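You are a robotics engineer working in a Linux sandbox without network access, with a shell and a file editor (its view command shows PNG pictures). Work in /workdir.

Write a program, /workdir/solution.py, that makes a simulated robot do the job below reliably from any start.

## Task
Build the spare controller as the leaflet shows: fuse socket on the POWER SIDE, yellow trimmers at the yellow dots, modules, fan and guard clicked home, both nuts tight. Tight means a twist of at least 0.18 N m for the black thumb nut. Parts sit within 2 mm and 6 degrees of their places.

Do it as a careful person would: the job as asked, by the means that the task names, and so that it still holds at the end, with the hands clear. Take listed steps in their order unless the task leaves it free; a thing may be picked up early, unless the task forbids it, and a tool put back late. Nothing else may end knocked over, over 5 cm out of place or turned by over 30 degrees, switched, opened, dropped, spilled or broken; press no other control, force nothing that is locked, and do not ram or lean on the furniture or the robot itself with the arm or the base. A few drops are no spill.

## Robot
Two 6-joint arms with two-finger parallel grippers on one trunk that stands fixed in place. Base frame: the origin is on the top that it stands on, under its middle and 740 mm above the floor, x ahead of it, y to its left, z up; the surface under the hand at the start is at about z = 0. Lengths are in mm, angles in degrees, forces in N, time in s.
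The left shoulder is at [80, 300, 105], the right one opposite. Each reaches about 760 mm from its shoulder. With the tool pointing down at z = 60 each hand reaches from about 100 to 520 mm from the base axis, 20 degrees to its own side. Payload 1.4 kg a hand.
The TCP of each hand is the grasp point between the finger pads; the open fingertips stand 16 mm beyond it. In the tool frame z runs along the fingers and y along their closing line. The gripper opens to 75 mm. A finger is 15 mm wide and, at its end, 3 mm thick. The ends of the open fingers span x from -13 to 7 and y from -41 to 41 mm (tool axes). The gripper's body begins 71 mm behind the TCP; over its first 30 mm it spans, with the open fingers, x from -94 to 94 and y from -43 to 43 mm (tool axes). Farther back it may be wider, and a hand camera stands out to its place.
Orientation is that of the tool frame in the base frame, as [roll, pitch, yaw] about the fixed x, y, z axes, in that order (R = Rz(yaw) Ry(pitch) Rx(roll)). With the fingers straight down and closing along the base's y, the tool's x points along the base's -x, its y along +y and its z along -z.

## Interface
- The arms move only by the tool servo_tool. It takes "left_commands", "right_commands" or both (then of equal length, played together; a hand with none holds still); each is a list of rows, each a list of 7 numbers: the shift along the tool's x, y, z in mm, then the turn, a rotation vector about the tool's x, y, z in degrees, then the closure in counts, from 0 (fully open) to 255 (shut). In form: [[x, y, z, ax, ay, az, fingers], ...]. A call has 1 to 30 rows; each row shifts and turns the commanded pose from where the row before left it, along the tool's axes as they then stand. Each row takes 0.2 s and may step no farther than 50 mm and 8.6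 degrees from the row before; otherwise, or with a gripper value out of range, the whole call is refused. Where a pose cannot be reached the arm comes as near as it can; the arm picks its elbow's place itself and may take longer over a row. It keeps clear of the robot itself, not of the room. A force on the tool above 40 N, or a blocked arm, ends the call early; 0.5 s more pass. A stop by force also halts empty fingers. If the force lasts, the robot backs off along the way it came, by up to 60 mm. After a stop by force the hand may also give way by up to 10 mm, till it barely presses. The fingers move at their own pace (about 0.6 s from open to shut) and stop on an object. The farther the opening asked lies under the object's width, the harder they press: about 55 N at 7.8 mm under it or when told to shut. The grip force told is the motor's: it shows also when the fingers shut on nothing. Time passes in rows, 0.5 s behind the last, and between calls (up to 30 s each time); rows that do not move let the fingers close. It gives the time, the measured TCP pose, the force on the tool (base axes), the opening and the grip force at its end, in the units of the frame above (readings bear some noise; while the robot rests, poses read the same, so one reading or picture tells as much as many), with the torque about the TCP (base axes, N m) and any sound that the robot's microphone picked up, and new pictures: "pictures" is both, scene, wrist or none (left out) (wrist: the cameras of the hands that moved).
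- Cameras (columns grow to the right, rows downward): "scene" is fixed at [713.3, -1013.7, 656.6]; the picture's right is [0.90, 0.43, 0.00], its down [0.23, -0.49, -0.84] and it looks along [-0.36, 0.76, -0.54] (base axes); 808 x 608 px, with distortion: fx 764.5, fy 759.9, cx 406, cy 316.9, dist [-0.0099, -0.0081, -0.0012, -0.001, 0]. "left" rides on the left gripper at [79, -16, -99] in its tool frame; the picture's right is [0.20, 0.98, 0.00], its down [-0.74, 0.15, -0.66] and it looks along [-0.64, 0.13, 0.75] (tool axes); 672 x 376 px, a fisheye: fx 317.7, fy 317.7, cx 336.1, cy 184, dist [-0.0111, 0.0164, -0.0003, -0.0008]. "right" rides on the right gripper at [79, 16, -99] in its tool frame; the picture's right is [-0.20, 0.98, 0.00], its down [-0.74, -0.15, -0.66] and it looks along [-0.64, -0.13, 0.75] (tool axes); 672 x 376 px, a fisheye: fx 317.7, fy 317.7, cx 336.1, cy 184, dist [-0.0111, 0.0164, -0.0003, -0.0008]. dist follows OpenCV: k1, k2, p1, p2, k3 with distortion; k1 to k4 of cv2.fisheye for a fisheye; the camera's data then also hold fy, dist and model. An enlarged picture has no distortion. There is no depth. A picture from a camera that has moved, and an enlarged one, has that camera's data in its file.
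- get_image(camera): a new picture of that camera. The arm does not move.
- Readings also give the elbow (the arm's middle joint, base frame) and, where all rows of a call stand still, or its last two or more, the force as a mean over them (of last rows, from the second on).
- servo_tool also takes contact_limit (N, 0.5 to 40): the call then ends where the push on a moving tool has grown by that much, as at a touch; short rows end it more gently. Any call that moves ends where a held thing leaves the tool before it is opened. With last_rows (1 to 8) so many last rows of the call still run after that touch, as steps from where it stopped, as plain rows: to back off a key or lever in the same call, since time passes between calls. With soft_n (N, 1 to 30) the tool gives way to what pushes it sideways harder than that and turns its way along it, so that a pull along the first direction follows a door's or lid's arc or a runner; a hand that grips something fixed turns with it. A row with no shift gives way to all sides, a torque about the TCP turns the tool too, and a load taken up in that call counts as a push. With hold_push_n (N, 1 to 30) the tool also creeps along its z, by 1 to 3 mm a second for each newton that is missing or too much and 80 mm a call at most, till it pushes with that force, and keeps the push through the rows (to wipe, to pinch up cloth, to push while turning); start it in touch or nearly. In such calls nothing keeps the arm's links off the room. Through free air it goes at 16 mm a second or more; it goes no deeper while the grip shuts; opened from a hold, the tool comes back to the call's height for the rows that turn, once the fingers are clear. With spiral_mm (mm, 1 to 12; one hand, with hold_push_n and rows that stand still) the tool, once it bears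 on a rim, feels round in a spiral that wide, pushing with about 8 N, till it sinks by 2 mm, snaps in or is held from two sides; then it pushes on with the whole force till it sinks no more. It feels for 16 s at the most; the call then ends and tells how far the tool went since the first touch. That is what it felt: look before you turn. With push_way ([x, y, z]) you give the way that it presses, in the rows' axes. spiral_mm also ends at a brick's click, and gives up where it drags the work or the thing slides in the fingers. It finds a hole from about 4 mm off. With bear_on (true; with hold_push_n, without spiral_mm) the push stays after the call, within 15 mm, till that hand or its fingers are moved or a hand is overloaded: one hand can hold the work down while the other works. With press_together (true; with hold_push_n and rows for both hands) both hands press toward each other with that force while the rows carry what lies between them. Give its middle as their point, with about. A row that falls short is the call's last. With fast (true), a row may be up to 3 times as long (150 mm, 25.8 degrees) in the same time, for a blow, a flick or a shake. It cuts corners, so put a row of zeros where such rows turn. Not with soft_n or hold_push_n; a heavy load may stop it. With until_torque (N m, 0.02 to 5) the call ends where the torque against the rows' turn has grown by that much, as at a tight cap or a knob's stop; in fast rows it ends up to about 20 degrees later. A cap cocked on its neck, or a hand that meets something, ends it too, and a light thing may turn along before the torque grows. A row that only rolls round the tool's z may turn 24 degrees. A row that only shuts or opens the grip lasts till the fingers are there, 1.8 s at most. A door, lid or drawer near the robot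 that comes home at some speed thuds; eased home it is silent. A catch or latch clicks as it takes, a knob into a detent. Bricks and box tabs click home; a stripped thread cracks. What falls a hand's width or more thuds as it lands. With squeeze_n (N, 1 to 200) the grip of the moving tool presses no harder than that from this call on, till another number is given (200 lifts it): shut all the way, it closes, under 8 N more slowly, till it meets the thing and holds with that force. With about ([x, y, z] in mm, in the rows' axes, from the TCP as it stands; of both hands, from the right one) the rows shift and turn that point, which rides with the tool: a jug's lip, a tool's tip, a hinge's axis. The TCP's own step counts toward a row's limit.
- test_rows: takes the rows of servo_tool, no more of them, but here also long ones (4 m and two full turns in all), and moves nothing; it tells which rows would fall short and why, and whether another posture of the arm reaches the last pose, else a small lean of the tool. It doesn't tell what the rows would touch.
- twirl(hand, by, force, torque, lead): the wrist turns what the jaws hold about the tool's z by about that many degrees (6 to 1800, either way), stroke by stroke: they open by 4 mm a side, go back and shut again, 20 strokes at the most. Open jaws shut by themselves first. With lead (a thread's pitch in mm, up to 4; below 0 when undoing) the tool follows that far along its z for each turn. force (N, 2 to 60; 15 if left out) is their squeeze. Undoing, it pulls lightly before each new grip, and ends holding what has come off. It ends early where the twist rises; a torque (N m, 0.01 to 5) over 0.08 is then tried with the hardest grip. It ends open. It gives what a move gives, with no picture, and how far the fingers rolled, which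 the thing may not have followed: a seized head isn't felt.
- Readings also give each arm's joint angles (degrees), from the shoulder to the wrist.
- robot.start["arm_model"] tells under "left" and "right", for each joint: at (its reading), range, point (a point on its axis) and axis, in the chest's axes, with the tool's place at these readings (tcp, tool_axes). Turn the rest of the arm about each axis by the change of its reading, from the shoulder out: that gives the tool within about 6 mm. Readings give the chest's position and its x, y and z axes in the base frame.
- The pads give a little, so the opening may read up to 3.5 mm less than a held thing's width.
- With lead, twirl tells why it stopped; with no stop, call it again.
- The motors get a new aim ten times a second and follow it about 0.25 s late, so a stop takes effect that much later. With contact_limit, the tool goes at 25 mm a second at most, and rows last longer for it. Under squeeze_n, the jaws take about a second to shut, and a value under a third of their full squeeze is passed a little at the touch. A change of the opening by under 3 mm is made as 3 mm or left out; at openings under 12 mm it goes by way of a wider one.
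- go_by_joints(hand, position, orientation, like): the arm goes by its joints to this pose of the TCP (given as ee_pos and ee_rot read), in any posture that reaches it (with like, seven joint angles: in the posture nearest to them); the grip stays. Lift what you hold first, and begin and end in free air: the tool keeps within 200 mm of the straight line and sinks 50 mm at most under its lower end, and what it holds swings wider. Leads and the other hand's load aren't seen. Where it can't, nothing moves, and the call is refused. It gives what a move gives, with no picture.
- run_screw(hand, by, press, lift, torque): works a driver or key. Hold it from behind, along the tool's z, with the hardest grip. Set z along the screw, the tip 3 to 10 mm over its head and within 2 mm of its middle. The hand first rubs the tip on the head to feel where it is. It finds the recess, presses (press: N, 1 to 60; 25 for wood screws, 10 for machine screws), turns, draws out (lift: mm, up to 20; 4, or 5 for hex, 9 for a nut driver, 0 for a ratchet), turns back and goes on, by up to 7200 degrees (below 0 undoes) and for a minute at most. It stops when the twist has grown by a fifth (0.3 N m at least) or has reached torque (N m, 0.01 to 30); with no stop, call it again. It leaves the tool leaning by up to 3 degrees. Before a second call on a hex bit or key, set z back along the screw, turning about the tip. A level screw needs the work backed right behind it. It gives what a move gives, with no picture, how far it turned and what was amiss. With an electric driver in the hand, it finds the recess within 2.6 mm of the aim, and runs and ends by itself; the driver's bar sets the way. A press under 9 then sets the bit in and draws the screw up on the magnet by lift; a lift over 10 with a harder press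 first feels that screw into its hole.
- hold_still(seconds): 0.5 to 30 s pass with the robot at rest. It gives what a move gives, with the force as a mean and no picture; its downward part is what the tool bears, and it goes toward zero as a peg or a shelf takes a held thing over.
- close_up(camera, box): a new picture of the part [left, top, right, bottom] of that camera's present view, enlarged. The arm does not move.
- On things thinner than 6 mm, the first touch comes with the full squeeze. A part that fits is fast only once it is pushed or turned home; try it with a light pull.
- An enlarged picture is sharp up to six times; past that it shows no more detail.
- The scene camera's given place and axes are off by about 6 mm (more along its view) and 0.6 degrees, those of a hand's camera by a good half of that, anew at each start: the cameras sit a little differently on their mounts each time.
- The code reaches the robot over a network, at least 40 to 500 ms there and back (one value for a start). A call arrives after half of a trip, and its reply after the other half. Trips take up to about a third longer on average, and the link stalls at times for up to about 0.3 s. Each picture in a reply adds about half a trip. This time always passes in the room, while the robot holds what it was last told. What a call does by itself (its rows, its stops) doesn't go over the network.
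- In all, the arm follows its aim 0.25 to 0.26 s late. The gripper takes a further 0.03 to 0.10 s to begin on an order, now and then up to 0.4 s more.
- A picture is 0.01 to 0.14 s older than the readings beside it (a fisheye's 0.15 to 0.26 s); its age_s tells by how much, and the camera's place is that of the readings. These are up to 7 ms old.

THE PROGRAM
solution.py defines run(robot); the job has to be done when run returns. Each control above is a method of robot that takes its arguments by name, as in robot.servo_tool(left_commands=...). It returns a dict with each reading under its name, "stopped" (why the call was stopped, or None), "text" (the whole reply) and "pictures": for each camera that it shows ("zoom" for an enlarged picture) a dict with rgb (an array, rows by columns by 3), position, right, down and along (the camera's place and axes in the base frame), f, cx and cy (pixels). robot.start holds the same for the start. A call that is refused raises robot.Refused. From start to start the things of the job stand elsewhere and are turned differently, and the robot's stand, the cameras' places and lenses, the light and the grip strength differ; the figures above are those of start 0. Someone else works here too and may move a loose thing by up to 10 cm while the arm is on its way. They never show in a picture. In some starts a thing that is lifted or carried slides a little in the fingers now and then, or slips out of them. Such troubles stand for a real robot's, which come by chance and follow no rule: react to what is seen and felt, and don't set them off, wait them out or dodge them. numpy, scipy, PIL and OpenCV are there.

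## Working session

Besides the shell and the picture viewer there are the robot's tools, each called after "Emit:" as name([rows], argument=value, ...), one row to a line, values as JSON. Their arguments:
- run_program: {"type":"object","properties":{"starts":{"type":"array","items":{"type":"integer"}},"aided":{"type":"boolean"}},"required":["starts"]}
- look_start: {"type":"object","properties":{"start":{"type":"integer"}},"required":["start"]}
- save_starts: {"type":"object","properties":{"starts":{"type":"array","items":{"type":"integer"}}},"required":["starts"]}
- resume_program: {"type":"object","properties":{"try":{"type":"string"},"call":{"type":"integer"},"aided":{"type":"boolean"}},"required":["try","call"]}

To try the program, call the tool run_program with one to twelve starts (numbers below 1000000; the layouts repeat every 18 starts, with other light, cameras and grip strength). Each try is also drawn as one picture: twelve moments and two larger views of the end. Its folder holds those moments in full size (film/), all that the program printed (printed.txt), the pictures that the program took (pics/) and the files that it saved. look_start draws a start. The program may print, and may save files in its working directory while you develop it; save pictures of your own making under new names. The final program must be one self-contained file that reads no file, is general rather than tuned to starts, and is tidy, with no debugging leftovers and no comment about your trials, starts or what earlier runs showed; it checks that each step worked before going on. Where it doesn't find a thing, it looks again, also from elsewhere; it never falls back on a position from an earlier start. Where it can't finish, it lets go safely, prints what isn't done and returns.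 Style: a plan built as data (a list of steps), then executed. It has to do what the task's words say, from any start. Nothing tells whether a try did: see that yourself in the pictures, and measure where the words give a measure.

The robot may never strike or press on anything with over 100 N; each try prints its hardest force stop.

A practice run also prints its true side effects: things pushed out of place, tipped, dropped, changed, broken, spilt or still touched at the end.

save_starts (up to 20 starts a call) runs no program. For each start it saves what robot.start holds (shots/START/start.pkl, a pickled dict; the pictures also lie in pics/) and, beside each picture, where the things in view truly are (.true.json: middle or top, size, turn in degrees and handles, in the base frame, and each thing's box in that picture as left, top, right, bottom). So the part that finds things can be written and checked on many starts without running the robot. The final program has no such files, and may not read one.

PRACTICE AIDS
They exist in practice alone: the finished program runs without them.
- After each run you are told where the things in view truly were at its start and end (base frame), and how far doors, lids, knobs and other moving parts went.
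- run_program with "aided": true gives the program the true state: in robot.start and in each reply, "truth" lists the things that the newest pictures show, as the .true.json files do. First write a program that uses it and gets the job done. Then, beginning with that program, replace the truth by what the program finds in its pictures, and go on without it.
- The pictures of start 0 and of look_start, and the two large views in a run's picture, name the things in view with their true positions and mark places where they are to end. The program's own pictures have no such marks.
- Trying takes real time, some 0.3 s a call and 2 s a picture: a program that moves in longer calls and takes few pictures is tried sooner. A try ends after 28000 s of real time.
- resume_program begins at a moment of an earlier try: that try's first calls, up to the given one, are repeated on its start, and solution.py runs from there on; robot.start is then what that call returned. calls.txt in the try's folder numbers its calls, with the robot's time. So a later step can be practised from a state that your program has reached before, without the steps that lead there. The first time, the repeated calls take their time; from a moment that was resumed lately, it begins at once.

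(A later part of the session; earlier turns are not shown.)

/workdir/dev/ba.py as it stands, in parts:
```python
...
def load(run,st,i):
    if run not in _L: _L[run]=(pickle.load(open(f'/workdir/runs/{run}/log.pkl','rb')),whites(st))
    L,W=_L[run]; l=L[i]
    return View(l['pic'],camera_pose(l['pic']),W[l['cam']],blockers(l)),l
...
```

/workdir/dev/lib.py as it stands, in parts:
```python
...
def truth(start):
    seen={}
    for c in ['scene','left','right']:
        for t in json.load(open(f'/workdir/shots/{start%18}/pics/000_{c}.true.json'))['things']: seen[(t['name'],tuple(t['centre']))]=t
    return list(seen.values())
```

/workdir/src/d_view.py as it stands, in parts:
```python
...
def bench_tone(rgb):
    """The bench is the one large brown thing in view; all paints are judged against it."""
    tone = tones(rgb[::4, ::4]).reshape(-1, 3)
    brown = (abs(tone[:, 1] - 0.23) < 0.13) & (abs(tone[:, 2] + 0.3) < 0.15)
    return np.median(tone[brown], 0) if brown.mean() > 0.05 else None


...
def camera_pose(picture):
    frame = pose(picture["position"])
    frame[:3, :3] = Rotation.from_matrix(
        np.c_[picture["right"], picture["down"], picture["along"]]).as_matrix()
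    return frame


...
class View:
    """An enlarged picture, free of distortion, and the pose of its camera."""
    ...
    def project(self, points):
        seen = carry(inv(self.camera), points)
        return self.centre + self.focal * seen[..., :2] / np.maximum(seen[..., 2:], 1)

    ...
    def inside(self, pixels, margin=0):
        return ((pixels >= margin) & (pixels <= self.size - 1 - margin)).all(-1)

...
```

```bash
cd /workdir; cat src/a_head.py src/b_shape.py src/c_parts.py
```

```text
"""Builds the spare controller as its leaflet shows.

Every part is found by fitting a model of it to the pictures. A planner chains grasps and
stopovers until a part can be set on its seat from above. Lengths are in mm, angles in degrees.
"""
import itertools
from dataclasses import dataclass, field

import cv2
import numpy as np
from scipy.spatial.transform import Rotation

# ---------------------------------------------------------------- poses

UP = np.array([0.0, 0.0, 1.0])
inv = np.linalg.inv
norm = np.linalg.norm


def pose(shift=(0, 0, 0), turn=(0, 0, 0)):
    """A 4 x 4 pose from a shift and a rotation vector."""
    matrix = np.eye(4)
    matrix[:3, :3] = cv2.Rodrigues(np.radians(np.asarray(turn, float)))[0]
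    matrix[:3, 3] = shift
    return matrix


def spin(x=0, y=0, z=0):
    return pose(turn=(x, y, z))


def moved(frame, shift):
    """The same pose, shifted along the outer axes."""
    return pose(shift) @ frame


def placed(frame, point):
    """The same attitude at another point."""
    return moved(frame, np.asarray(point) - frame[:3, 3])


def turn_of(frame):
    return np.degrees(Rotation.from_matrix(frame[:3, :3]).as_rotvec())


def heading(vector):
    return np.degrees(np.arctan2(vector[1], vector[0]))


def angle_between(a, b):
    return np.degrees(np.arctan2(norm(np.cross(a, b)), np.dot(a, b)))


def carry(frame, points):
    """Points, given in a frame or a stack of frames, in the outer axes."""
    points = np.asarray(points, float)
    if frame.ndim == 2:
        return points @ frame[:3, :3].T + frame[:3, 3]
    return points @ frame[:, :3, :3].transpose(0, 2, 1) + frame[:, None, :3, 3]


def offset(frame, target):
    """Shift and turn, in the outer axes, that take a frame to a target."""
    return np.r_[target[:3, 3] - frame[:3, 3], turn_of(target @ inv(frame))]


def nudged(frame, step):
    """The inverse of offset."""
    return placed(spin(*step[3:]) @ frame, frame[:3, 3] + step[:3])


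def aligning(a, b):
    """The least turn that lays direction a along direction b."""
    axis = np.cross(a, b)
    return spin(*axis / (norm(axis) + 1e-12) * angle_between(a, b))


# ---------------------------------------------------------------- shapes

# Mean and spread of each paint's brightness, redness and blueness, as logs over the bench's.
PAINTS = {
    "bench": ((-0.15, 0.0, 0.0), (0.35, 0.04, 0.04)),
    "wood": ((0.25, -0.06, -0.07), (0.3, 0.04, 0.05)),
    "black": ((-1.0, -0.16, 0.2), (0.35, 0.08, 0.1)),
    "metal": ((0.3, -0.19, 0.24), (0.4, 0.06, 0.07)),
    "white": ((0.4, -0.19, 0.23), (0.3, 0.05, 0.06)),
    "blue": ((0.05, -0.62, 0.47), (0.35, 0.1, 0.08)),
    "board": ((-0.35, -0.65, 0.0), (0.3, 0.15, 0.1)),
    "green": ((-0.1, -0.85, -0.2), (0.35, 0.15, 0.12)),
    "red": ((-0.35, 0.8, 0.15), (0.3, 0.25, 0.1)),
    "purple": ((-0.3, 0.15, 0.85), (0.4, 0.14, 0.2)),
    "navy": ((-0.3, -0.7, 0.9), (0.4, 0.2, 0.2)),
    "yellow": ((-0.2, -0.03, -0.8), (0.4, 0.08, 0.22)),
    "any": ((0.0, 0.0, 0.0), (1.0, 0.6, 0.6)),
}
PAINT = {name: number for number, name in enumerate(PAINTS)}
ANY = PAINT["any"]


@dataclass
class Solid:
    """A convex body between two outlines, each counter-clockwise as seen from the top."""
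    foot: np.ndarray
    top: np.ndarray
    paint: str
    rounding: float = 0.0


def prism(outline, z, paint, rounding=0.0):
    foot, top = (np.c_[outline, np.full(len(outline), height)] for height in z)
    return Solid(foot, top, paint, rounding)


def span(half, middle=0.0):
    return middle - half, middle + half


def box(x, y, z, paint, rounding=0.0):
    return prism([(x[0], y[0]), (x[1], y[0]), (x[1], y[1]), (x[0], y[1])], z, paint, rounding)


def rod(x, y, radius, z, paint, sides=12, start=0.0):
    angles = np.radians(start + np.arange(sides) * 360 / sides)
    return prism(np.c_[x + radius * np.cos(angles), y + radius * np.sin(angles)], z, paint)


def dot(x, y, radius, z, paint, sides=12):
    """A round mark or hole in a face at height z."""
    return rod(x, y, radius, (z - 0.05, z + 0.02), paint, sides)


def walls(x, y, thick, z, paint):
    return [box(x, (y[0], y[0] + thick), z, paint), box(x, (y[1] - thick, y[1]), z, paint),
            box((x[0], x[0] + thick), y, z, paint), box((x[1] - thick, x[1]), y, z, paint)]


class Shape:
    """Painted convex solids, with their faces as planes and their edges as segments."""

    def __init__(self, solids):
        self.solids = solids
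        normals, points, paints, first, edges, sides, rounding = [], [], [], [], [], [], []
        for solid in solids:
            count, start = len(solid.foot), len(normals)
            first.append(start)
            for i in range(count):
                j = (i + 1) % count
                normals.append(np.cross(solid.top[j] - solid.foot[i], solid.top[i] - solid.foot[j]))
                points.append((solid.top[i] + solid.top[j] + solid.foot[i] + solid.foot[j]) / 4)
                edges += [(solid.foot[i], solid.foot[j]), (solid.top[i], solid.top[j]),
                          (solid.foot[j], solid.top[j])]
                sides += [(start + i, start + count), (start + i, start + count + 1),
                          (start + i, start + j)]
            for ring, sign in ((solid.foot, -1), (solid.top, 1)):
                normals.append(sign * np.cross(ring, np.roll(ring, -1, 0)).sum(0))
                points.append(ring.mean(0))
            paints += [PAINT[solid.paint]] * (count + 2)
            rounding += [solid.rounding] * 3 * count
        self.normals = np.array(normals) / norm(normals, axis=1)[:, None]
        self.levels = (self.normals * points).sum(1)
        self.paints, self.first = np.array(paints), np.array(first + [len(normals)])
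        self.edges, self.sides, self.rounding = np.array(edges), np.array(sides), np.array(rounding)
        corners = [np.r_[solid.foot, solid.top] for solid in solids]
        self.bounds = np.array([(points.min(0), points.max(0)) for points in corners])
        self.corners = np.concatenate(corners)
        self.middle = (self.corners.min(0) + self.corners.max(0)) / 2
        self.radius = norm(self.corners - self.middle, axis=1).max()

    def cast(self, eye, rays):
        """For unit rays from the eye: how far each goes, and the face that it meets (or -1)."""
        depth, face = np.full(len(rays), np.inf), np.full(len(rays), -1)
        middles = self.bounds.mean(1) - eye
        reach = (middles ** 2).sum(1) - (np.ptp(self.bounds, axis=1) ** 2).sum(1) / 4
        near = (middles @ rays.T) ** 2 >= reach[:, None]
        gaps = self.levels - self.normals @ eye
        for start, end, aimed in zip(self.first, self.first[1:], near):
            aimed = np.flatnonzero(aimed)
            slope = rays[aimed] @ self.normals[start:end].T + 1e-12
            cut = gaps[start:end] / slope
            entries = np.where(slope < 0, cut, -np.inf)
            entry = entries.max(1)
            hit = (entry < np.where(slope > 0, cut, np.inf).min(1)) & (entry > 0)
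            hit &= entry < depth[aimed]
            depth[aimed[hit]], face[aimed[hit]] = entry[hit], start + entries[hit].argmax(1)
        return depth, face

    def edge_points(self, edge, share, eye):
        """Points along edges, where their rounding shows them to the eye."""
        start, end = self.edges[edge, 0], self.edges[edge, 1]
        points = start + (end - start) * share[:, None]
        normals = self.normals[self.sides[edge]]
        outward = normals.sum(1)
        across = np.cross(end - start, points - eye)
        across *= np.sign((across * outward).sum(1))[:, None]
        facing = (normals * (eye - points)[:, None]).sum(2) > 0
        shown = np.where(facing.all(1)[:, None], outward, across)
        shown /= norm(shown, axis=1)[:, None] + 1e-9
        return points + self.rounding[edge, None] * (shown - outward)



# ---------------------------------------------------------------- the kit

STUD_X, STUD_TOP, RIM, POST_TOP, BOARD_TOP, SOCKET_TOP, HOOD_TOP = 68, 66, 15.5, 9.6, 1.6, 8.2, 34.7
DRIVER_SOCKETS = [(26 * column, 27) for column in range(-2, 3)]
RADIO_SOCKET, TERMINAL_SOCKET, FUSE_SOCKET = (46, -32), (0, -35), (-46, -33)


def socket(middle, half_x, half_y, paint="black"):
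    return walls(span(half_x + 2.64, middle[0]), span(half_y + 2.62, middle[1]), 2.23,
                 (BOARD_TOP, SOCKET_TOP), paint)


def both(x):
    return -x, x


BASE = Shape([
    box(span(83), span(53), (0, 3), "blue"), *walls(span(83), span(53), 3, (0, RIM), "blue"),
    box(span(105), span(12), (0, 3.2), "blue"),
    *[rod(x, y, 5, (3, POST_TOP), "blue") for x in (-70, 0, 70) for y in both(40)],
    *[rod(x, 0, 4.6, (3, 6.2), "metal") for x in both(95)],
    *[rod(x, 0, 2.45, z, paint, 8) for x in both(STUD_X)
      for z, paint in (((3, 55), "any"), ((55, STUD_TOP), "metal"))]])
BOARD = Shape([
    box(span(78), span(48), (0, BOARD_TOP), "board"),
    *[wall for middle in DRIVER_SOCKETS for wall in socket(middle, 6, 8.5)],
    *socket(RADIO_SOCKET, 9, 6), *socket(TERMINAL_SOCKET, 10, 4, "green"), *socket(FUSE_SOCKET, 8, 2),
    *[dot(x, 10.9, 2.7, BOARD_TOP, "yellow", 8) for x, _ in DRIVER_SOCKETS],
    *[dot(x, 0, 3.2, BOARD_TOP, "any") for x in both(STUD_X)],
    box(span(7, 38), span(7, -7), (BOARD_TOP, 2.8), "black"),
    *[rod(x, -8, 3.5, z, paint) for x in (-34, -46)
      for z, paint in (((BOARD_TOP, 9.4), "black"), ((9.4, 9.6), "metal"))],
    box(span(15), span(6.9, -8), (BOARD_TOP, 3.6), "metal"),
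    *[box(span(0.78, x), span(6.9, -8), (BOARD_TOP, 19.4), "metal") for x in np.linspace(-14.25, 14.25, 7)]])
DRIVER = Shape([
    box(span(6), span(8.5), (0, 9), "black", 1.0), box(span(8), span(11), (9, 11.1), "purple", 0.3),
    box(span(6.65), (-4.2, 10), (11.1, 24.1), "metal", 0.3),
    box(span(3.1), (-10.7, -5.8), (11.1, 15.2), "yellow", 0.5)])
RADIO = Shape([
    box(span(9), span(6), (0, 9), "black", 1.0), box(span(12.5), span(8), (9, 11.1), "navy", 0.3),
    box(span(9), span(6.2), (11.1, 20.1), "metal", 0.8)])
TERMINAL = Shape([
    box(span(10), span(4), (0, 7.7), "green", 1.0), box(span(11), span(6.5), (7.7, 21.7), "green", 1.0),
    *[rod(x, 0, 1.75, (21.7, 22.5), "metal", 8) for x in (-7.5, -2.5, 2.5, 7.5)]])
FUSE = Shape([box(span(8), span(2.05), (0, 7.7), "red", 0.7), box(span(9.5), span(3.5), (7.7, 20.7), "red", 0.7)])
HOOD = Shape([
    box(span(83), span(53), (0, HOOD_TOP), "blue"), *walls(span(28.3), span(28.3), 2.9, (HOOD_TOP, 44.4), "blue"),
    dot(0, 0, 22, HOOD_TOP, "black", 24), *[dot(x, 0, 3.3, HOOD_TOP, "any") for x in both(STUD_X)]])
FAN = Shape([
    prism([(-22, -25), (22, -25), (25, -22), (25, 22), (22, 25), (-22, 25), (-25, 22), (-25, -22)],
          (0, 19.2), "black"), dot(0, 0, 9.2, 19.2, "white", 16)])
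GUARD = Shape([
    box(span(28), span(28), (0, 9.5), "white"),
    *[box(span(4.37, 11.22 * x), span(4.37, 11.22 * y), (9.45, 9.52), "any")
      for x, y in itertools.product((-1.5, -0.5, 0.5, 1.5), repeat=2)]])
NUT = Shape([
    rod(0, 0, 6, (0, 3), "any", 8), rod(0, 0, 13.3, (3, 14.7), "black", 8, 22.5),
    dot(0, 0, 4.3, 14.7, "white"), dot(0, 0, 2.85, 14.73, "black")])
TRAY = Shape([box(span(95), span(55), (0, 12), "wood")])


@dataclass
class Pinch:
    """Where the fingers may close on a part: their axis, and the box that the fingertips keep to."""
    axis: int
    x: tuple
    y: tuple
    z: tuple


@dataclass(eq=False)
class Kind:
    """A kind of part. Its frame stands at the middle of its underside, as it is when fitted."""
    name: str
    shape: Shape
    key: str                # the paint by which it is spotted
    symmetry: int = 1       # how often it looks the same in a full turn
    count: int = 1
    pinches: tuple = ()
    lying: tuple = ()       # how else than upright it may rest
    lean: float = 0.0       # how far from upright it may be let go, and still stand

    @property
    def rests(self):
        return [np.eye(4), *self.lying]

    @property
    def turns(self):
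        return [spin(z=360 * step / self.symmetry) for step in range(self.symmetry)]


ON_FLANK = (spin(x=90),)
KINDS = {kind.name: kind for kind in [
    Kind("base", BASE, "blue", 2),
    Kind("tray", TRAY, "wood", 2),
    Kind("board", BOARD, "board", pinches=(
        Pinch(0, span(15), span(6, -8), (4.5, 19)), Pinch(1, span(6), span(6.9, -8), (4.5, 19)))),
    Kind("driver", DRIVER, "purple", count=5, lying=(spin(y=94), spin(y=-94)), lean=10, pinches=(
        Pinch(0, span(6.65), span(5.5, 2), (13, 24)), Pinch(1, span(4.5), span(10.4, -0.4), (12.5, 22)),
        Pinch(2, span(4.5), span(5.5, 2), (0, 24.1)))),
    Kind("radio", RADIO, "navy", 2, lying=ON_FLANK, lean=8, pinches=(
        Pinch(0, span(9), span(4.5), (12.8, 22)), Pinch(1, span(5.5), span(6.2), (12.8, 20)),
        Pinch(2, span(5.5), span(4.5), (0, 20.1)))),
    Kind("terminal block", TERMINAL, "green", 2, lying=ON_FLANK, lean=6, pinches=(
        Pinch(0, span(11), span(4), (11, 20)), Pinch(1, span(5.5), span(6.5), (10.5, 20)),
        Pinch(2, span(5.5), span(4), (0, 22)))),
    Kind("fuse", FUSE, "red", 2, lying=ON_FLANK, lean=2, pinches=(
        Pinch(0, span(9.5), span(2.3), (10.5, 19)), Pinch(1, span(5.5), span(3.5), (10, 19)),
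        Pinch(2, span(5.5), span(2.3), (0, 20.7)))),
    Kind("hood", HOOD, "blue", 2, pinches=(
        Pinch(0, span(28.3), span(9), (36.5, 44)), Pinch(1, span(9), span(28.3), (36.5, 44)))),
    Kind("fan", FAN, "black", 4, pinches=(Pinch(0, span(25), span(9), (11.5, 19)),)),
    Kind("guard", GUARD, "white", 4, pinches=(Pinch(0, span(28), span(9), (2, 9.5)),)),
    Kind("nut", NUT, "black", 8, count=2, pinches=(Pinch(0, span(12.4), span(6), (4, 14)),)),
]}
```

```bash
cd /workdir; cat src/d_view.py; cat dev/lib.py
```

```text
# ---------------------------------------------------------------- pictures

def tones(rgb):
    """Log brightness, redness and blueness."""
    logs = np.log(np.asarray(rgb, np.float32) + 10)
    return np.stack([logs.mean(-1), logs[..., 0] - logs[..., 1], logs[..., 2] - logs[..., 1]], -1)


def bench_tone(rgb):
    """The bench is the one large brown thing in view; all paints are judged against it."""
    tone = tones(rgb[::4, ::4]).reshape(-1, 3)
    brown = (abs(tone[:, 1] - 0.23) < 0.13) & (abs(tone[:, 2] + 0.3) < 0.15)
    return np.median(tone[brown], 0) if brown.mean() > 0.05 else None


def likeness(tone, paint):
    """From 0 to 1, how well tones go with a paint, or each with its own paint."""
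    mean, spread = np.moveaxis(np.array(list(PAINTS.values()), np.float32)[paint], -2, 0)
    return (1 + (((tone - mean) / spread) ** 2).sum(-1) / 6) ** -3


def camera_pose(picture):
    frame = pose(picture["position"])
    frame[:3, :3] = Rotation.from_matrix(
        np.c_[picture["right"], picture["down"], picture["along"]]).as_matrix()
    return frame


def lookup(image, pixels):
    """Interpolated values of an image at an array of pixel places."""
    flat = np.float32(pixels).reshape(len(pixels), -1, 2)
    values = cv2.remap(image, flat, None, cv2.INTER_LINEAR, borderMode=cv2.BORDER_REPLICATE)
    return values.reshape(pixels.shape[:-1] + image.shape[2:])


@dataclass
class Fit:
    """A shape's pose in a view, with the shares of its edges and paints that bear it out."""
    pose: np.ndarray
    edges: float = 0.0
    paints: float = 0.0
    shown: float = 0.0
    spread: np.ndarray = None

    @property
    def score(self):
        return self.edges * self.paints


class View:
    """An enlarged picture, free of distortion, and the pose of its camera."""

    def __init__(self, picture, camera, white, blockers=()):
        self.rgb = np.float32(picture["rgb"])
        self.focal, self.centre = picture["f"], np.array([picture["cx"], picture["cy"]]) - 0.5
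        self.size = np.array(self.rgb.shape[1::-1])
        self.camera, self.white, self.blockers = camera, np.float32(white), list(blockers)
        self.blurs = {}

    @property
    def eye(self):
        return self.camera[:3, 3]

    def blurred(self, width):
        width = round(float(width), 1)
        if width not in self.blurs:
            self.blurs[width] = cv2.GaussianBlur(self.rgb, (0, 0), width)
        return self.blurs[width]

    def tones_at(self, pixels, blur=0.8):
        return tones(lookup(self.blurred(blur), pixels)) - self.white

    def project(self, points):
        seen = carry(inv(self.camera), points)
        return self.centre + self.focal * seen[..., :2] / np.maximum(seen[..., 2:], 1)

    def rays(self, pixels):
        rays = np.c_[(pixels - self.centre) / self.focal, np.ones(len(pixels))]
        return rays / norm(rays, axis=1)[:, None] @ self.camera[:3, :3].T

    def on_level(self, pixels, height):
        rays = self.rays(np.atleast_2d(pixels))
        return self.eye + rays * ((height - self.eye[2]) / np.minimum(rays[:, 2:], -1e-3))

    def scale(self, point):
        """Pixels to a millimetre at a point."""
        return self.focal / max(carry(inv(self.camera), point)[2], 1)

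    def inside(self, pixels, margin=0):
        return ((pixels >= margin) & (pixels <= self.size - 1 - margin)).all(-1)

    def cast(self, shape, frame, pixels):
        return shape.cast(carry(inv(frame), self.eye), self.rays(pixels) @ frame[:3, :3])

    def hidden(self, pixels, depth):
        """Where a known thing stands nearer than these depths."""
        covered = np.zeros(len(pixels), bool)
        for shape, frame in self.blockers:
            covered |= self.cast(shape, frame, pixels)[0] < depth
        return covered

    def outline(self, shape, frame, samples):
        """Samples of the edges that show: edge, share along it, normal, and the paint each side."""
        eye = carry(inv(frame), self.eye)
        normals = shape.normals[shape.sides]
        facing = (normals * (eye - shape.edges[:, :1])).sum(2) > 0
        sharp = (normals[:, 0] * normals[:, 1]).sum(1) < 0.6
        ends = self.project(carry(frame, shape.edges.reshape(-1, 3))).reshape(-1, 2, 2)
        lengths = norm(ends[:, 1] - ends[:, 0], axis=1)
        lengths *= (facing[:, 0] != facing[:, 1]) | (facing.all(1) & sharp)
        lengths = np.where(lengths > 1.5, np.minimum(lengths, self.size.max()), 0)
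        marks = np.arange(0.5, samples) * lengths.sum() / samples
        edge = np.minimum(np.searchsorted(lengths.cumsum(), marks), len(lengths) - 1)
        share = 1 - (lengths.cumsum()[edge] - marks) / (lengths[edge] + 1e-9)
        share = np.clip(share, 0.06, 0.94)
        points = shape.edges[edge, 0] + share[:, None] * np.diff(shape.edges[edge], axis=1)[:, 0]
        pixels, depth = self.project(carry(frame, points)), norm(points - eye, axis=1)
        along = (ends[edge, 1] - ends[edge, 0]) / (lengths[edge, None] + 1e-9)
        across = along[:, ::-1] * (1, -1)
        depths, faces = zip(*(self.cast(shape, frame, pixels + side * across) for side in (-0.3, 0.3)))
        slack = 0.25 + 2.5 / self.scale(carry(frame, shape.middle))
        shows = abs(np.minimum(*depths) - depth) < slack
        beside = [self.cast(shape, frame, pixels + side * across) for side in (-2.0, 2.0)]
        paints = np.array([np.where(face < 0, ANY, shape.paints[face]) for _, face in beside]).T
        bend = (shape.normals[faces[0]] * shape.normals[faces[1]]).sum(1)
        step = abs(np.minimum(depths[0], 1e5) - np.minimum(depths[1], 1e5))
        shows &= (paints[:, 0] != paints[:, 1]) | (bend < 0.6) | (step > 2 * slack)
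        clear = shows & self.inside(pixels, 3)
        for side in (-3.0, 3.0):
            clear[clear] = ~self.hidden((pixels + side * across)[clear], depth[clear])
        return edge[clear], share[clear], across[clear], paints[clear], clear.sum() / max(shows.sum(), 1)

    def find_edges(self, pixels, across, paints, reach):
        """Along each normal: how far off the likeliest edge lies, and how much it counts."""
        stride = max(1.0, round(reach / 8))
        steps = np.arange(-np.ceil(reach / stride) - 3, np.ceil(reach / stride) + 4) * stride
        lines = pixels[:, None] + steps[:, None] * across[:, None]
        along = 1.5 * stride * across[:, None, ::-1] * (1, -1)
        image = self.blurred(0.7 * stride)
        colours = sum(lookup(image, lines + side * along) for side in (-1, 0, 1)) / 3
        slope = norm(colours[:, 2:] - colours[:, :-2], axis=2) / (colours[:, 1:-1].mean(2) + 40)
        strength = slope[:, 2:-2]
        peak = (strength >= slope[:, 1:-3]) & (strength > slope[:, 3:-1]) & (strength > 0.03)
        tone = tones(colours) - self.white
        merit = peak * strength / (strength + 0.12) * np.exp(-0.7 * (steps[3:-3] / reach) ** 2)
        differ = paints[:, :1] != paints[:, 1:]
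        for side, (own, far) in enumerate(((tone[:, 1:-5], tone[:, 5:-1]), (tone[:, 5:-1], tone[:, 1:-5]))):
            paint = paints[:, side, None]
            good, other = likeness(own, paint) ** 0.5, likeness(far, paint) ** 0.5
            merit *= np.where(paint == ANY, 1, (0.15 + good) * (1 - 0.7 * differ * other))
        rows, best = np.arange(len(pixels)), merit.argmax(1)
        before, at, after = (slope[rows, best + k] for k in (1, 2, 3))
        fine = np.clip(0.5 * (before - after) / np.minimum(before - 2 * at + after, -1e-6), -0.5, 0.5)
        weight = (merit[rows, best] > 0) * at / (at + 0.12) * np.where(differ[:, 0], 1.0, 0.35)
        return steps[3 + best] + fine * stride, weight

    def refine(self, shape, guess, spread, reach, samples=900):
        """Fits the shape's edges, within reach (mm) of a guess with this spread (mm, degrees)."""
        pivot = pose(shape.middle)
        prior = np.diag(1 / np.repeat(spread, 6 // len(spread)) ** 2)
        frame, hessian = guess, prior
        reach = float(np.clip(reach * self.scale(carry(guess, shape.middle)), 3, 48))
        for reach in [reach] + [r for r in (32, 16, 8, 4) if r < reach] + [3, 3]:
            edge, share, across, paints, shown = self.outline(shape, frame, samples)
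            if len(edge) < 15:
                return Fit(guess)
            points = shape.edge_points(edge, share, carry(inv(frame), self.eye))
            pixels = self.project(carry(frame, points))
            gap, weight = self.find_edges(pixels, across, paints, reach)
            found = pixels + gap[:, None] * across
            planes = np.cross(self.rays(found), self.rays(found + across[:, ::-1] * (1, -1)))
            planes /= norm(planes, axis=1)[:, None]
            for tolerance in np.array([0.6, 0.35, 0.25, 0.25]) * reach:
                world = carry(frame, points)
                levers = planes * (self.focal / carry(inv(self.camera), world)[:, 2:])
                miss = ((world - self.eye) * levers).sum(1)
                rates = np.c_[levers, np.radians(np.cross(world - carry(frame, shape.middle), levers))]
                trust = weight / (1 + (miss / tolerance) ** 2) ** 2 * 60 / len(edge) / tolerance ** 2
                hessian = rates.T * trust @ rates + prior
                pull = prior @ offset(frame @ pivot, guess @ pivot) - rates.T @ (trust * miss)
                frame = nudged(frame @ pivot, np.linalg.solve(hessian, pull)) @ inv(pivot)
        worth = np.where(paints[:, 0] != paints[:, 1], 1.0, 0.2)
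        allowed = max(1.2, 0.25 * self.scale(carry(frame, shape.middle)))
        edges = np.average((abs(miss) < allowed) * np.minimum(weight / worth / 0.45, 1), weights=worth)
        return Fit(frame, edges, self.agreement(shape, frame), shown, inv(hessian))

    def agreement(self, shape, frame):
        """How well the shape's paints show where this pose puts them."""
        corners = self.project(carry(frame, shape.corners))
        low, high = np.clip([corners.min(0), corners.max(0)], 0, self.size - 1)
        pixels = np.stack(np.meshgrid(*np.linspace(low, high, 44).T), -1).reshape(-1, 2)
        depth, face = self.cast(shape, frame, pixels)
        shows = (face >= 0) & (shape.paints[face] != ANY)
        shows[shows] = ~self.hidden(pixels[shows], depth[shows])
        if shows.sum() < 10:
            return 0.0
        paints = shape.paints[face[shows]]
        good = np.minimum(2 * likeness(self.tones_at(pixels[shows]), paints) ** 0.5, 1)
        return np.average(good, weights=np.bincount(paints)[paints] ** -0.5)

    def search(self, shape, guesses, reach, keep=3, cells=26):
        """Slides the shape's painted image over the picture; gives the best of the shifted guesses."""
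        middle = carry(guesses[0], shape.middle)
        cell = 2 * shape.radius * self.scale(middle) / cells
        half, slide = cells // 2 + 3, int(np.ceil(reach * self.scale(middle) / cell))
        steps = np.arange(-half - slide, half + slide + 1) * cell
        field_ = self.project(middle) + np.stack(np.meshgrid(steps, steps), -1)
        tone = self.tones_at(field_, max(0.5, 0.25 * cell))
        flat = field_.reshape(-1, 2)
        known = self.inside(flat) & ~self.hidden(flat, norm(middle - self.eye) - shape.radius / 3)
        known = known.reshape(tone.shape[:2])
        paints = np.setdiff1d(shape.paints, ANY)
        maps = {paint: np.float32(known * (np.minimum(1.6 * likeness(tone, paint) ** 0.5, 1) - 0.4))
                for paint in paints}
        own = np.max([maps[paint] for paint in paints], 0)
        window = field_[slide:len(steps) - slide, slide:len(steps) - slide] - self.project(middle)
        results = []
        for guess in guesses:
            anchor = carry(guess, shape.middle)
            face = self.cast(shape, guess, window.reshape(-1, 2) + self.project(anchor))[1]
            drawn = np.where(face < 0, -1, shape.paints[face]).reshape(window.shape[:2])
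            halo = np.float32(cv2.dilate(np.uint8(drawn >= 0), np.ones((5, 5))) & (drawn < 0))
            score = -0.4 * cv2.matchTemplate(own, halo / max(halo.sum(), 1), cv2.TM_CCORR)
            areas = {paint: (drawn == paint).sum() for paint in paints}
            total = sum(area ** 0.5 for area in areas.values())
            for paint, area in areas.items():
                if area:
                    mask = np.float32((drawn == paint) / area ** 0.5 / total)
                    score += cv2.matchTemplate(maps[paint], mask, cv2.TM_CCORR)
            row, column = np.unravel_index(score.argmax(), score.shape)
            spot = self.on_level(field_[row + half, column + half], anchor[2])[0]
            results.append((score[row, column], moved(guess, spot - anchor)))
        return sorted(results, key=lambda result: -result[0])[:keep]

"""loads the source pieces into one namespace"""
import glob,os
def source(upto='z'):
    return ''.join(open(f).read() for f in sorted(glob.glob('/workdir/src/*.py')) if os.path.basename(f)[0]<=upto)
exec(compile(source(os.environ.get('UPTO','z')),'solution_src','exec'))
import pickle,sys,time,json
np.set_printoptions(precision=2,suppress=True,linewidth=200)
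def draw(v,items,sc=1.0,txt=''):
    im=cv2.resize(np.uint8(v.rgb[...,::-1]),None,fx=sc,fy=sc,interpolation=cv2.INTER_AREA if sc<1 else cv2.INTER_CUBIC)
    for shape,T,col in items:
        e,s,a,p,_=v.outline(shape,T,2500)
        if len(e)==0: continue
        px=(v.project(carry(T,shape.edge_points(e,s,carry(inv(T),v.eye))))+.5)*sc-.5
        for u,w in np.round(px).astype(int):
            if 0<=w<im.shape[0] and 0<=u<im.shape[1]: im[w,u]=col
    for k,t in enumerate(txt.split('\n')): cv2.putText(im,t,(3,13+14*k),0,.45,(255,255,255),1)
    return im
def mont(ims, cols, out='/workdir/tmp/a.png'):
    h=max(i.shape[0] for i in ims); w=max(i.shape[1] for i in ims)
    M=np.zeros(((len(ims)+cols-1)//cols*h,cols*w,3),np.uint8)
    for k,i in enumerate(ims):
        r,c=divmod(k,cols); M[r*h:r*h+i.shape[0],c*w:c*w+i.shape[1]]=i
    cv2.imwrite(out,M)
def readT(r,h):
    T=pose(r[h+'_ee_pos']); T[:3,:3]=Rotation.from_euler('xyz',r[h+'_ee_rot'],degrees=True).as_matrix(); return T
def whites(start):
    d=pickle.load(open(f'/workdir/shots/{start}/start.pkl','rb'))
    return {c:bench_tone(p['rgb']) for c,p in d['pictures'].items()}
def truth(start):
    seen={}
    for c in ['scene','left','right']:
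        for t in json.load(open(f'/workdir/shots/{start%18}/pics/000_{c}.true.json'))['things']: seen[(t['name'],tuple(t['centre']))]=t
    return list(seen.values())
```

```bash
cd /workdir; cat src/e_arm.py; cat solution.py; cat dev/rec.py
```

```text
# ---------------------------------------------------------------- arms

# Joints: turn, shoulder, elbow, wrist pitch, wrist side, roll; the axis of each and the link before it.
AXES = (2, 1, 1, 1, 0, 2)
LINKS = ((0, 0, 0), (20, 0, 105), (0, 0, 264), (-60, 0, 245), (0, 0, 74), (0, 0, 0))
TOOL = pose((44, 0, 166.3))
LOWEST, HIGHEST = np.array([-140, -86, 4, -86, -86, -117.0]), np.array([140, 116, 172, 87, 86, 117.0])
SAG = np.array([0, 0.15, 0.08, 0, 0, 0])
FRICTION = np.array([0.17, 0.65, 0.38, 0.22, 0.27, 0.25])
FULL_OPENING = 75.0
FINGER_TIP = np.array([(-4.7, 0, 16), (5.8, 0, 16)])
# Sections of a finger: z, then its span in x and, from the opening outward, in y.
FINGER = ((16, -4.7, 5.8, 0.06, 2.8), (-11, -31.8, 6.1, 0.6, 7.4), (-26, -50, 6.6, 1.6, 13.2),
          (-46, -93, 7.2, 2.9, 23), (-66, -93, 8, 3, 31))


def turning(axis, angles):
    """A stack of turns about one of the three axes."""
    frames = np.tile(np.eye(4), np.shape(angles) + (1, 1))
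    i, j = (axis + 1) % 3, (axis + 2) % 3
    frames[..., i, i] = frames[..., j, j] = np.cos(np.radians(angles))
    frames[..., j, i] = np.sin(np.radians(angles))
    frames[..., i, j] = -frames[..., j, i]
    return frames


def fingers(opening):
    solids = []
    for side in both(1):
        rings = [box((x0, x1), sorted((side * (opening / 2 + y0), side * (opening / 2 + y1))), (z, z), "black").top
                 for z, x0, x1, y0, y1 in FINGER]
        solids += [Solid(foot, top, "black") for top, foot in zip(rings, rings[1:])]
    return solids


def hand_body(side):
    """Plate, motor and camera, in the tool frame."""
    camera = box(span(11.5), span(15, -16 * side), span(11.5), "black")
    tilted = pose((89, 0, -101), (0, 45, 0))
    return [box((-94, 8), span(43), (-85, -58), "black"), box((-92, -72), span(15), (-102, -80), "black"),
            rod(-44, 0, 31, (-200, -80), "black", 8), box((-15, 85), span(12, -8 * side), (-118, -103), "black"),
            Solid(carry(tilted, camera.foot), carry(tilted, camera.top), "black")]


class Trouble(Exception):
    """An action did not go as planned."""


class Arm:
    """One arm. Its joints and poses are the true ones, as far as its trim is known."""

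    def __init__(self, robot, name):
        self.robot, self.name, self.side = robot, name, 1 if name == "left" else -1
        self.foot = np.array([60.0, 300.0 * self.side, 0.0])
        self.reply, self.lens = robot.start, robot.start["pictures"][name]
        self.trim = np.zeros(6)
        self.mount = inv(self.read_pose) @ camera_pose(self.lens)
        self.command, self.closure, self.held = None, 0, None

    def frames(self, joints):
        """The frames of the six links and the tool, for joints or a stack of them."""
        frames = [pose(self.foot)]
        for axis, link, angles in zip(AXES, LINKS, np.moveaxis(joints, -1, 0)):
            frames.append(frames[-1] @ pose(link) @ turning(axis, angles))
        return frames[1:] + [frames[-1] @ TOOL]

    def tool_at(self, joints):
        return self.frames(joints)[-1]

    def solve(self, tools):
        """The joints for a tool pose or a stack of them; not numbers where the arm is too short."""
        wrist = (tools @ inv(TOOL))[..., :3, 3] - self.foot - 105 * UP
        turn = np.degrees(np.arctan2(wrist[..., 1], wrist[..., 0]))
        tools = turning(2, -turn) @ tools
        side = -np.degrees(np.arcsin(np.clip(tools[..., 1, 2], -1, 1)))
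        pitch = np.arctan2(tools[..., 0, 2], tools[..., 2, 2]) % (2 * np.pi)
        out = norm(wrist[..., :2], axis=-1) - 20 - 74 * np.sin(pitch)
        up = wrist[..., 2] - 74 * np.cos(pitch)
        upper, fore = 264, np.hypot(60, 245)
        cosine = (out ** 2 + up ** 2 - upper ** 2 - fore ** 2) / (2 * upper * fore)
        bend = np.arccos(np.where(abs(cosine) < 0.985, cosine, np.nan))
        shoulder = np.degrees(np.arctan2(out, up) - np.arctan2(fore * np.sin(bend), upper + fore * cosine))
        elbow, pitch = np.degrees(bend + np.arctan2(60, 245)), np.degrees(pitch)
        rolled = turning(0, -side) @ turning(1, -pitch) @ tools
        roll = np.degrees(np.arctan2(rolled[..., 1, 0], rolled[..., 0, 0]))
        return np.stack([turn, shoulder, elbow, pitch - shoulder - elbow, side, roll], -1)

    def leeway(self, joints):
        """How far the nearest joint is from its end; below 0 where the pose is out of reach."""
        joints = joints - self.trim
        return np.nan_to_num(np.minimum(joints - LOWEST, HIGHEST - joints).min(-1), nan=-99)

    def read(self, name):
        return self.reply[f"{self.name}_{name}"]

    @property
    def read_pose(self):
        frame = pose(self.read("ee_pos"))
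        frame[:3, :3] = Rotation.from_euler("xyz", self.read("ee_rot"), degrees=True).as_matrix()
        return frame

    @property
    def read_joints(self):
        return self.solve(self.read_pose)

    @property
    def joints(self):
        return self.read_joints + self.trim

    @property
    def tool(self):
        return self.tool_at(self.joints)

    @property
    def opening(self):
        return self.read("gripper_width")

    def relax(self):
        """Sets the command to where the arm is, which ends any push."""
        self.command = self.read_joints
        self.reply = self.robot.go_by_joints(hand=self.name, position=self.read("ee_pos"),
                                             orientation=self.read("ee_rot"), like=self.read("joint angles"))

    def send(self, steps, **options):
        rows = [[*map(float, step), self.closure] for step in steps]
        self.reply = self.robot.servo_tool(**{f"{self.name}_commands": rows}, **options)
        ended = bool(self.reply["stopped"]) or "out of reach" in self.reply["text"]
        if ended or "hold_push_n" in options:
            self.command = None
        return not ended

    def lead(self, command, way):
        """What to add to a command, so that joints that go this way overcome their friction."""
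        lag = command - self.read_joints + SAG
        moving = np.sign(way) * np.maximum(np.sign(way) * lag, 0.85 * FRICTION)
        share = np.clip(abs(way) / 0.08 - 0.5, 0, 1)
        return share * np.clip(moving, -1.3 * FRICTION, 1.3 * FRICTION) + (1 - share) * lag - SAG

    def follow(self, path, stride=45.0, **options):
        """Goes through these joints by rows no longer than the stride; False if the call ended early."""
        if self.command is None:
            self.relax()
        path = [self.read_joints] + [joints - self.trim for joints in path]
        commands = [joints + self.lead(self.command, joints - last) for last, joints in zip(path, path[1:])]
        rows = []
        for command in commands:
            for count in itertools.count(1):
                tools = self.tool_at(np.linspace(self.command, command, count + 1))
                steps = np.array([np.r_[step[:3, 3], turn_of(step)] for step in inv(tools[:-1]) @ tools[1:]])
                if norm(steps[:, :3], axis=1).max() <= stride and norm(steps[:, 3:], axis=1).max() <= 8.4:
                    break
            rows += list(steps)
            self.command = command
        return all(self.send(rows[first:first + 30], **options) for first in range(0, len(rows), 30))

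    def settle(self, joints, within=0.5, tries=3):
        """Creeps up on these joints until the tool is within so many mm of where they put it."""
        for _ in range(tries):
            miss = offset(self.tool, self.tool_at(joints))
            if norm(miss[:3]) < within and norm(miss[3:]) < within:
                return
            if not self.follow([joints], stride=max(norm(miss[:3]) / 2, 3)):
                raise Trouble("the hand met something")

    def open_to(self, opening):
        self.closure = int(np.clip(round(255 * (1 - opening / FULL_OPENING)), 0, 255))
        self.send([np.zeros(6)])

    def pixel(self, point):
        """Where a point shows in the hand's fisheye picture, and the pixels to a mm there."""
        seen = carry(inv(self.tool @ self.mount), point)
        angle = np.arctan2(norm(seen[:2]), seen[2])
        bent = angle * np.polyval([*self.lens["dist"][::-1], 1], angle ** 2)
        centre = np.array([self.lens["cx"], self.lens["cy"]])
        return centre + self.lens["f"] * bent * seen[:2] / (norm(seen[:2]) + 1e-9), self.lens["f"] / norm(seen)
import sys; sys.path.insert(0,'/workdir/dev')
from lib import *
def run(robot):
    arms=[Arm(robot,h) for h in ('left','right')]; out=dict(start=robot.start,tiles=[],wrist=[])
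    for a in arms:
        q=a.joints; up=np.array([q[0],-20,60,85,0,0.]); mid=np.array([q[0],q[1]-25,q[2],q[3],q[4],q[5]])
        if a.name=='left' or True:
            c,s=a.pixel(a.tool[:3,3]); r=60*s
            out['wrist'].append((a.name,{k:v for k,v in a.reply.items() if k!='pictures'},robot.close_up(camera=a.name,box=[int(c[0]-r),int(max(0,c[1]-r)),int(c[0]+r),int(min(376,c[1]+r))])['pictures']['zoom']))
        ok=a.follow([mid,up,np.r_[100*a.side,up[1:]]])
        if not ok: print(a.reply['text'])
    out['joints']={a.name:a.joints for a in arms}
    out['scene']=robot.get_image(camera='scene')['pictures']['scene']
    for y in np.linspace(0,608-236,3):
        for x in np.linspace(0,808-314,3):
            out['tiles'].append(robot.close_up(camera='scene',box=[int(x),int(y),int(x)+314,int(y)+236])['pictures']['zoom'])
    pickle.dump(out,open('survey.pkl','wb'))
"""development only: records what the robot is told and what it answers"""
import pickle,time
class Rec:
    def __init__(s,robot): s.robot=robot; s.start=robot.start; s.Refused=robot.Refused; s.log=[]
    def __getattr__(s,name):
        f=getattr(s.robot,name)
        def call(**k):
            r=f(**k); s.log.append((name,k,r)); return r
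        return call
```

View /workdir/start0/pics/000_scene.png

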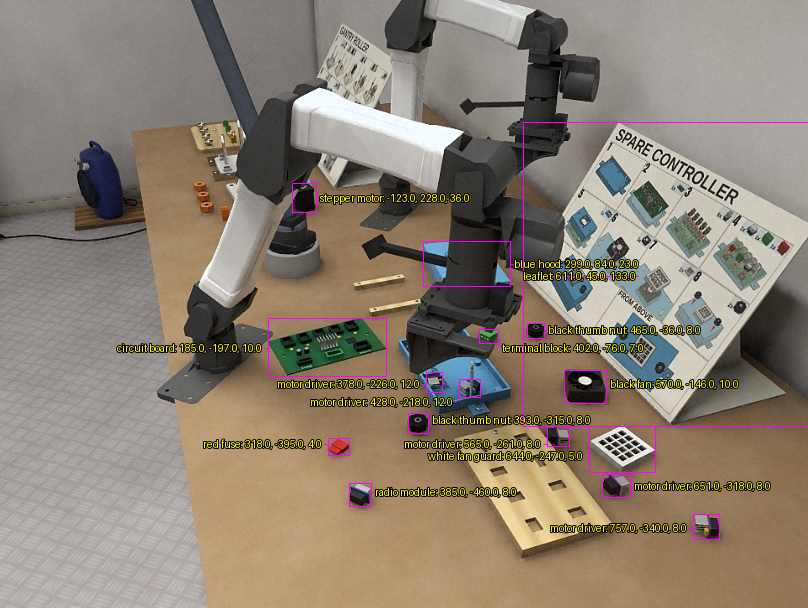

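```bash
cd /workdir; cat > tmp/t1.py <<'E'
import sys; sys.path.insert(0,'/workdir/dev')
from lib import *
for s in range(18):
    d=pickle.load(open(f'/workdir/shots/{s}/start.pkl','rb'))
    p=d['pictures']['scene']
    print(s,'cam',np.round(p['position']),np.round(p['along'],2), 'L',np.round(d['left_ee_pos']),'R',np.round(d['right_ee_pos']))
for t in truth(0): print(t)
E
python3 tmp/t1.py
```

```text
0 cam [  713. -1014.   657.] [-0.36  0.76 -0.54] L [304. 296. 133.] R [ 398. -296.  120.]
1 cam [  35. -357. 1102.] [ 0.31  0.09 -0.95] L [305. 296. 125.] R [ 397. -297.  120.]
2 cam [ 334. -505. 1158.] [-0.01  0.14 -0.99] L [306. 296. 122.] R [ 397. -296.  120.]
3 cam [-186.  866.  958.] [ 0.37 -0.49 -0.79] L [399. 296. 120.] R [ 398. -296.  121.]
4 cam [-153. 1168.  715.] [ 0.38 -0.69 -0.61] L [397. 297. 115.] R [ 397. -296.  121.]
5 cam [-129.  364. 1432.] [ 0.31 -0.21 -0.93] L [397. 295. 116.] R [ 398. -296.  120.]
6 cam [-315. -439.  780.] [ 0.44  0.73 -0.52] L [188. 628. 113.] R [ 397. -296.  121.]
7 cam [  26. -153. 1078.] [ 0.32  0.05 -0.95] L [302. 296. 147.] R [ 397. -296.  121.]
8 cam [ 228. -452. 1122.] [ 0.15  0.14 -0.98] L [305. 297. 128.] R [ 398. -296.  120.]
9 cam [ 119. -251. 1140.] [ 0.19  0.05 -0.98] L [304. 297. 133.] R [ 398. -296.  120.]
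10 cam [-237.   13. 1444.] [ 0.35  0.23 -0.91] L [398. 296. 116.] R [ 397. -296.  120.]
11 cam [-150.  -10. 1079.] [ 0.36  0.01 -0.93] L [397. 296. 116.] R [ 398. -297.  121.]
12 cam [  45.  385. 1181.] [ 0.2  -0.06 -0.98] L [399. 296. 122.] R [ 395. -296.  123.]
13 cam [ -17. -500. 1420.] [ 0.26  0.19 -0.95] L [305. 296. 136.] R [ 398. -296.  121.]
14 cam [ 114. -492. 1144.] [ 0.23  0.12 -0.96] L [385. 222. 130.] R [ 161. -541.  124.]
15 cam [ 170. -358. 1123.] [ 0.17  0.04 -0.98] L [388. 220. 130.] R [ 160. -542.  125.]
16 cam [ 132. -383. 1110.] [ 0.15  0.18 -0.97] L [305. 296. 128.] R [ 397. -296.  121.]
17 cam [ 192. -346. 1146.] [ 0.17  0.1  -0.98] L [304. 296. 128.] R [ 397. -296.  125.]
{'name': 'circuit board', 'centre': [185.0, -197.0, 10.0], 'size': [156.0, 96.0, 20.0], 'yaw': 51.0, 'tilt': 0, 'foot_top_z': [0.0, 20.0], 'box': [393, -177, 569, -81]}
{'name': 'blue hood', 'centre': [299.0, 84.0, 23.0], 'size': [166.0, 106.0, 45.0], 'yaw': 129.0, 'tilt': 0, 'foot_top_z': [0.0, 45.0], 'box': [647, -40, 687, 65]}
{'name': 'motor driver', 'centre': [565.0, -261.0, 8.0], 'size': [16.0, 22.0, 24.0], 'yaw': 27.0, 'tilt': 94, 'foot_top_z': [-1.0, 17.0], 'box': [397, 221, 420, 250]}
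{'name': 'motor driver', 'centre': [651.0, -318.0, 8.0], 'size': [16.0, 22.0, 24.0], 'yaw': 49.0, 'tilt': 94, 'foot_top_z': [-1.0, 17.0], 'box': [352, 277, 374, 298]}
{'name': 'motor driver', 'centre': [757.0, -340.0, 8.0], 'size': [16.0, 22.0, 24.0], 'yaw': -166.0, 'tilt': 94, 'foot_top_z': [-1.0, 17.0], 'box': [352, 317, 367, 333]}
{'name': 'motor driver', 'centre': [428.0, -218.0, 12.0], 'size': [16.0, 22.0, 24.0], 'yaw': -117.0, 'tilt': 94, 'foot_top_z': [3.0, 21.0], 'box': [439, 87, 478, 127]}
{'name': 'motor driver', 'centre': [378.0, -226.0, 12.0], 'size': [16.0, 22.0, 24.0], 'yaw': -53.0, 'tilt': 94, 'foot_top_z': [3.0, 21.0], 'box': [421, 20, 470, 65]}
{'name': 'red fuse', 'centre': [318.0, -395.0, 4.0], 'size': [19.0, 7.0, 21.0], 'yaw': 168.0, 'tilt': 90, 'foot_top_z': [0.0, 7.0], 'box': [175, -8, 214, 24]}
{'name': 'terminal block', 'centre': [402.0, -76.0, 7.0], 'size': [22.0, 13.0, 22.0], 'yaw': -18.0, 'tilt': 90, 'foot_top_z': [0.0, 13.0], 'box': [582, 47, 620, 87]}
{'name': 'radio module', 'centre': [385.0, -460.0, 8.0], 'size': [25.0, 16.0, 20.0], 'yaw': 175.0, 'tilt': 90, 'foot_top_z': [0.0, 16.0], 'box': [137, 91, 172, 128]}
{'name': 'black fan', 'centre': [570.0, -146.0, 10.0], 'size': [50.0, 50.0, 20.0], 'yaw': 113.0, 'tilt': 0, 'foot_top_z': [0.0, 20.0], 'box': [515, 194, 538, 220]}
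{'name': 'white fan guard', 'centre': [644.0, -247.0, 5.0], 'size': [56.0, 56.0, 10.0], 'yaw': 147.0, 'tilt': 0, 'foot_top_z': [0.0, 10.0], 'box': [390, 252, 456, 297]}
{'name': 'black thumb nut', 'centre': [465.0, -36.0, 8.0], 'size': [27.0, 27.0, 15.0], 'yaw': -20.0, 'tilt': 0, 'foot_top_z': [0.0, 15.0], 'box': [605, 112, 633, 146]}
{'name': 'black thumb nut', 'centre': [393.0, -315.0, 8.0], 'size': [27.0, 27.0, 15.0], 'yaw': 164.0, 'tilt': 0, 'foot_top_z': [0.0, 15.0], 'box': [302, 59, 342, 100]}
{'name': 'leaflet', 'centre': [611.0, 45.0, 133.0], 'size': [420.0, 193.0, 265.0], 'yaw': -45.0, 'tilt': 0, 'foot_top_z': [0.0, 265.0], 'box': [470, 39, 692, 507]}
{'name': 'stepper motor', 'centre': [-123.0, 228.0, 36.0], 'size': [42.0, 48.0, 72.0], 'yaw': 55.0, 'tilt': 0, 'foot_top_z': [0.0, 72.0]}
```

```bash
cd /workdir; cat > dev/sv.py <<'E'
from lib import *
def load_survey(s):
    f=glob.glob(f'/workdir/runs/01[01]_start{s}/survey.pkl')[0]
    return pickle.load(open(f,'rb'))
def mosaic(scene,tiles,zoom=2.5):
    cam=camera_pose(scene); size=(np.array(scene['rgb'].shape[1::-1])*zoom).astype(int)
    K=lambda p,z=1:np.array([[p['f']*z,0,p['cx']*z-.5],[0,p['f']*z,p['cy']*z-.5],[0,0,1]])
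    out=np.zeros((size[1],size[0],3),np.uint8)
    for t in tiles:
        H=K(scene,zoom)@cam[:3,:3].T@camera_pose(t)[:3,:3]@inv(K(t))
        cv2.warpPerspective(t['rgb'],H,tuple(size),out,cv2.INTER_LINEAR,cv2.BORDER_TRANSPARENT)
    return dict(rgb=out,f=scene['f']*zoom,cx=scene['cx']*zoom,cy=scene['cy']*zoom),cam
def view(s):
    d=load_survey(s); p,cam=mosaic(d['scene'],d['tiles'])
    return View(p,cam,bench_tone(d['scene']['rgb'])),d
E
cat > tmp/t2.py <<'E'
import sys; sys.path.insert(0,'/workdir/dev')
from sv import *
v,d=view(102)
for t in d['tiles'][:2]: print({k:(np.round(x,3) if k!='rgb' else x.shape) for k,x in t.items() if k not in('model',)})
print({k:x for k,x in d['scene'].items() if k!='rgb'})
cv2.imwrite('tmp/a.png',cv2.resize(np.uint8(v.rgb[...,::-1]),None,fx=.7,fy=.7,interpolation=cv2.INTER_AREA))
for s in range(100,118):
    d=load_survey(s); sc=d['scene']; v=View(sc,camera_pose(sc),(0,0,0))
    T=truth(s); names=[t['name'] for t in T]
    out=[t['name'] for t in T if not v.inside(v.project(np.array(t['centre'])),10)]
    print(s,s%18,len(T),'out:',out,'extra',[ (t['name'],t['centre']) for t in T if t['name'] not in ('circuit board','blue hood','motor driver','red fuse','terminal block','radio module','black fan','white fan guard','black thumb nut')])
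E
python3 tmp/t2.py
```

```text
{'position': array([-129.7,  359.3, 1132.6]), 'right': array([-0.2 , -0.98,  0.  ]), 'down': array([-0.93,  0.19, -0.33]), 'along': array([ 0.32, -0.07, -0.94]), 'f': np.float64(1789.4), 'cx': np.float64(1041.5), 'cy': np.float64(816.6), 'age_s': np.float64(0.107), 'rgb': (609, 808, 3)}
{'position': array([-129.7,  359.3, 1132.6]), 'right': array([-0.2 , -0.98,  0.  ]), 'down': array([-0.93,  0.19, -0.33]), 'along': array([ 0.32, -0.07, -0.94]), 'f': np.float64(1795.1), 'cx': np.float64(408.3), 'cy': np.float64(817.3), 'age_s': np.float64(0.093), 'rgb': (609, 808, 3)}
{'position': array([-129.7,  359.3, 1132.6]), 'right': array([-0.2 , -0.98,  0.  ]), 'down': array([-0.93,  0.19, -0.33]), 'along': array([ 0.32, -0.07, -0.94]), 'f': 701.3, 'cx': 406.0, 'cy': 316.9, 'fy': 697.1, 'dist': array([-0.01, -0.01, -0.  , -0.  ,  0.  ]), 'model': 'radial', 'age_s': 0.11}
100 10 16 out: [] extra [('o-shaped letter', [430.0, -235.0, 9.0]), ('e-shaped letter', [345.0, -235.0, 9.0])]
101 11 16 out: [] extra [('t-shaped letter', [345.0, -455.0, 9.0]), ('l-shaped letter', [260.0, -455.0, 9.0])]
102 12 16 out: [] extra [('o-shaped letter', [430.0, -235.0, 9.0]), ('e-shaped letter', [345.0, -235.0, 9.0])]
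103 13 16 out: [] extra [('leaflet', [581.0, 73.0, 133.0]), ('l-shaped letter', [718.0, -562.0, 9.0])]
104 14 15 out: [] extra [('leaflet', [611.0, -26.0, 133.0])]
105 15 15 out: [] extra [('leaflet', [644.0, -62.0, 133.0])]
106 16 16 out: [] extra [('leaflet', [606.0, 34.0, 133.0]), ('l-shaped letter', [718.0, -562.0, 9.0])]
107 17 16 out: [] extra [('leaflet', [611.0, 45.0, 133.0]), ('l-shaped letter', [718.0, -562.0, 9.0])]
108 0 16 out: [] extra [('leaflet', [611.0, 45.0, 133.0]), ('stepper motor', [-123.0, 228.0, 36.0])]
109 1 16 out: [] extra [('leaflet', [611.0, 45.0, 133.0]), ('l-shaped letter', [718.0, -562.0, 9.0])]
110 2 16 out: [] extra [('leaflet', [617.0, 36.0, 133.0]), ('l-shaped letter', [718.0, -562.0, 9.0])]
111 3 16 out: [] extra [('routed sign board', [295.0, -400.0, 9.0]), ('o-shaped letter', [430.0, -135.0, 9.0]), ('e-shaped letter', [345.0, -135.0, 9.0])]
112 4 16 out: [] extra [('routed sign board', [295.0, -400.0, 9.0]), ('o-shaped letter', [430.0, -135.0, 9.0]), ('e-shaped letter', [345.0, -135.0, 9.0])]
113 5 16 out: [] extra [('t-shaped letter', [345.0, -455.0, 9.0]), ('l-shaped letter', [260.0, -455.0, 9.0])]
114 6 16 out: [] extra [('routed sign board', [295.0, -300.0, 9.0]), ('leaflet', [599.0, -300.0, 133.0])]
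115 7 16 out: [] extra [('leaflet', [611.0, 45.0, 133.0]), ('l-shaped letter', [718.0, -562.0, 9.0])]
116 8 16 out: [] extra [('leaflet', [577.0, 59.0, 133.0]), ('l-shaped letter', [718.0, -562.0, 9.0])]
117 9 16 out: [] extra [('leaflet', [611.0, 45.0, 133.0]), ('l-shaped letter', [718.0, -562.0, 9.0])]
```

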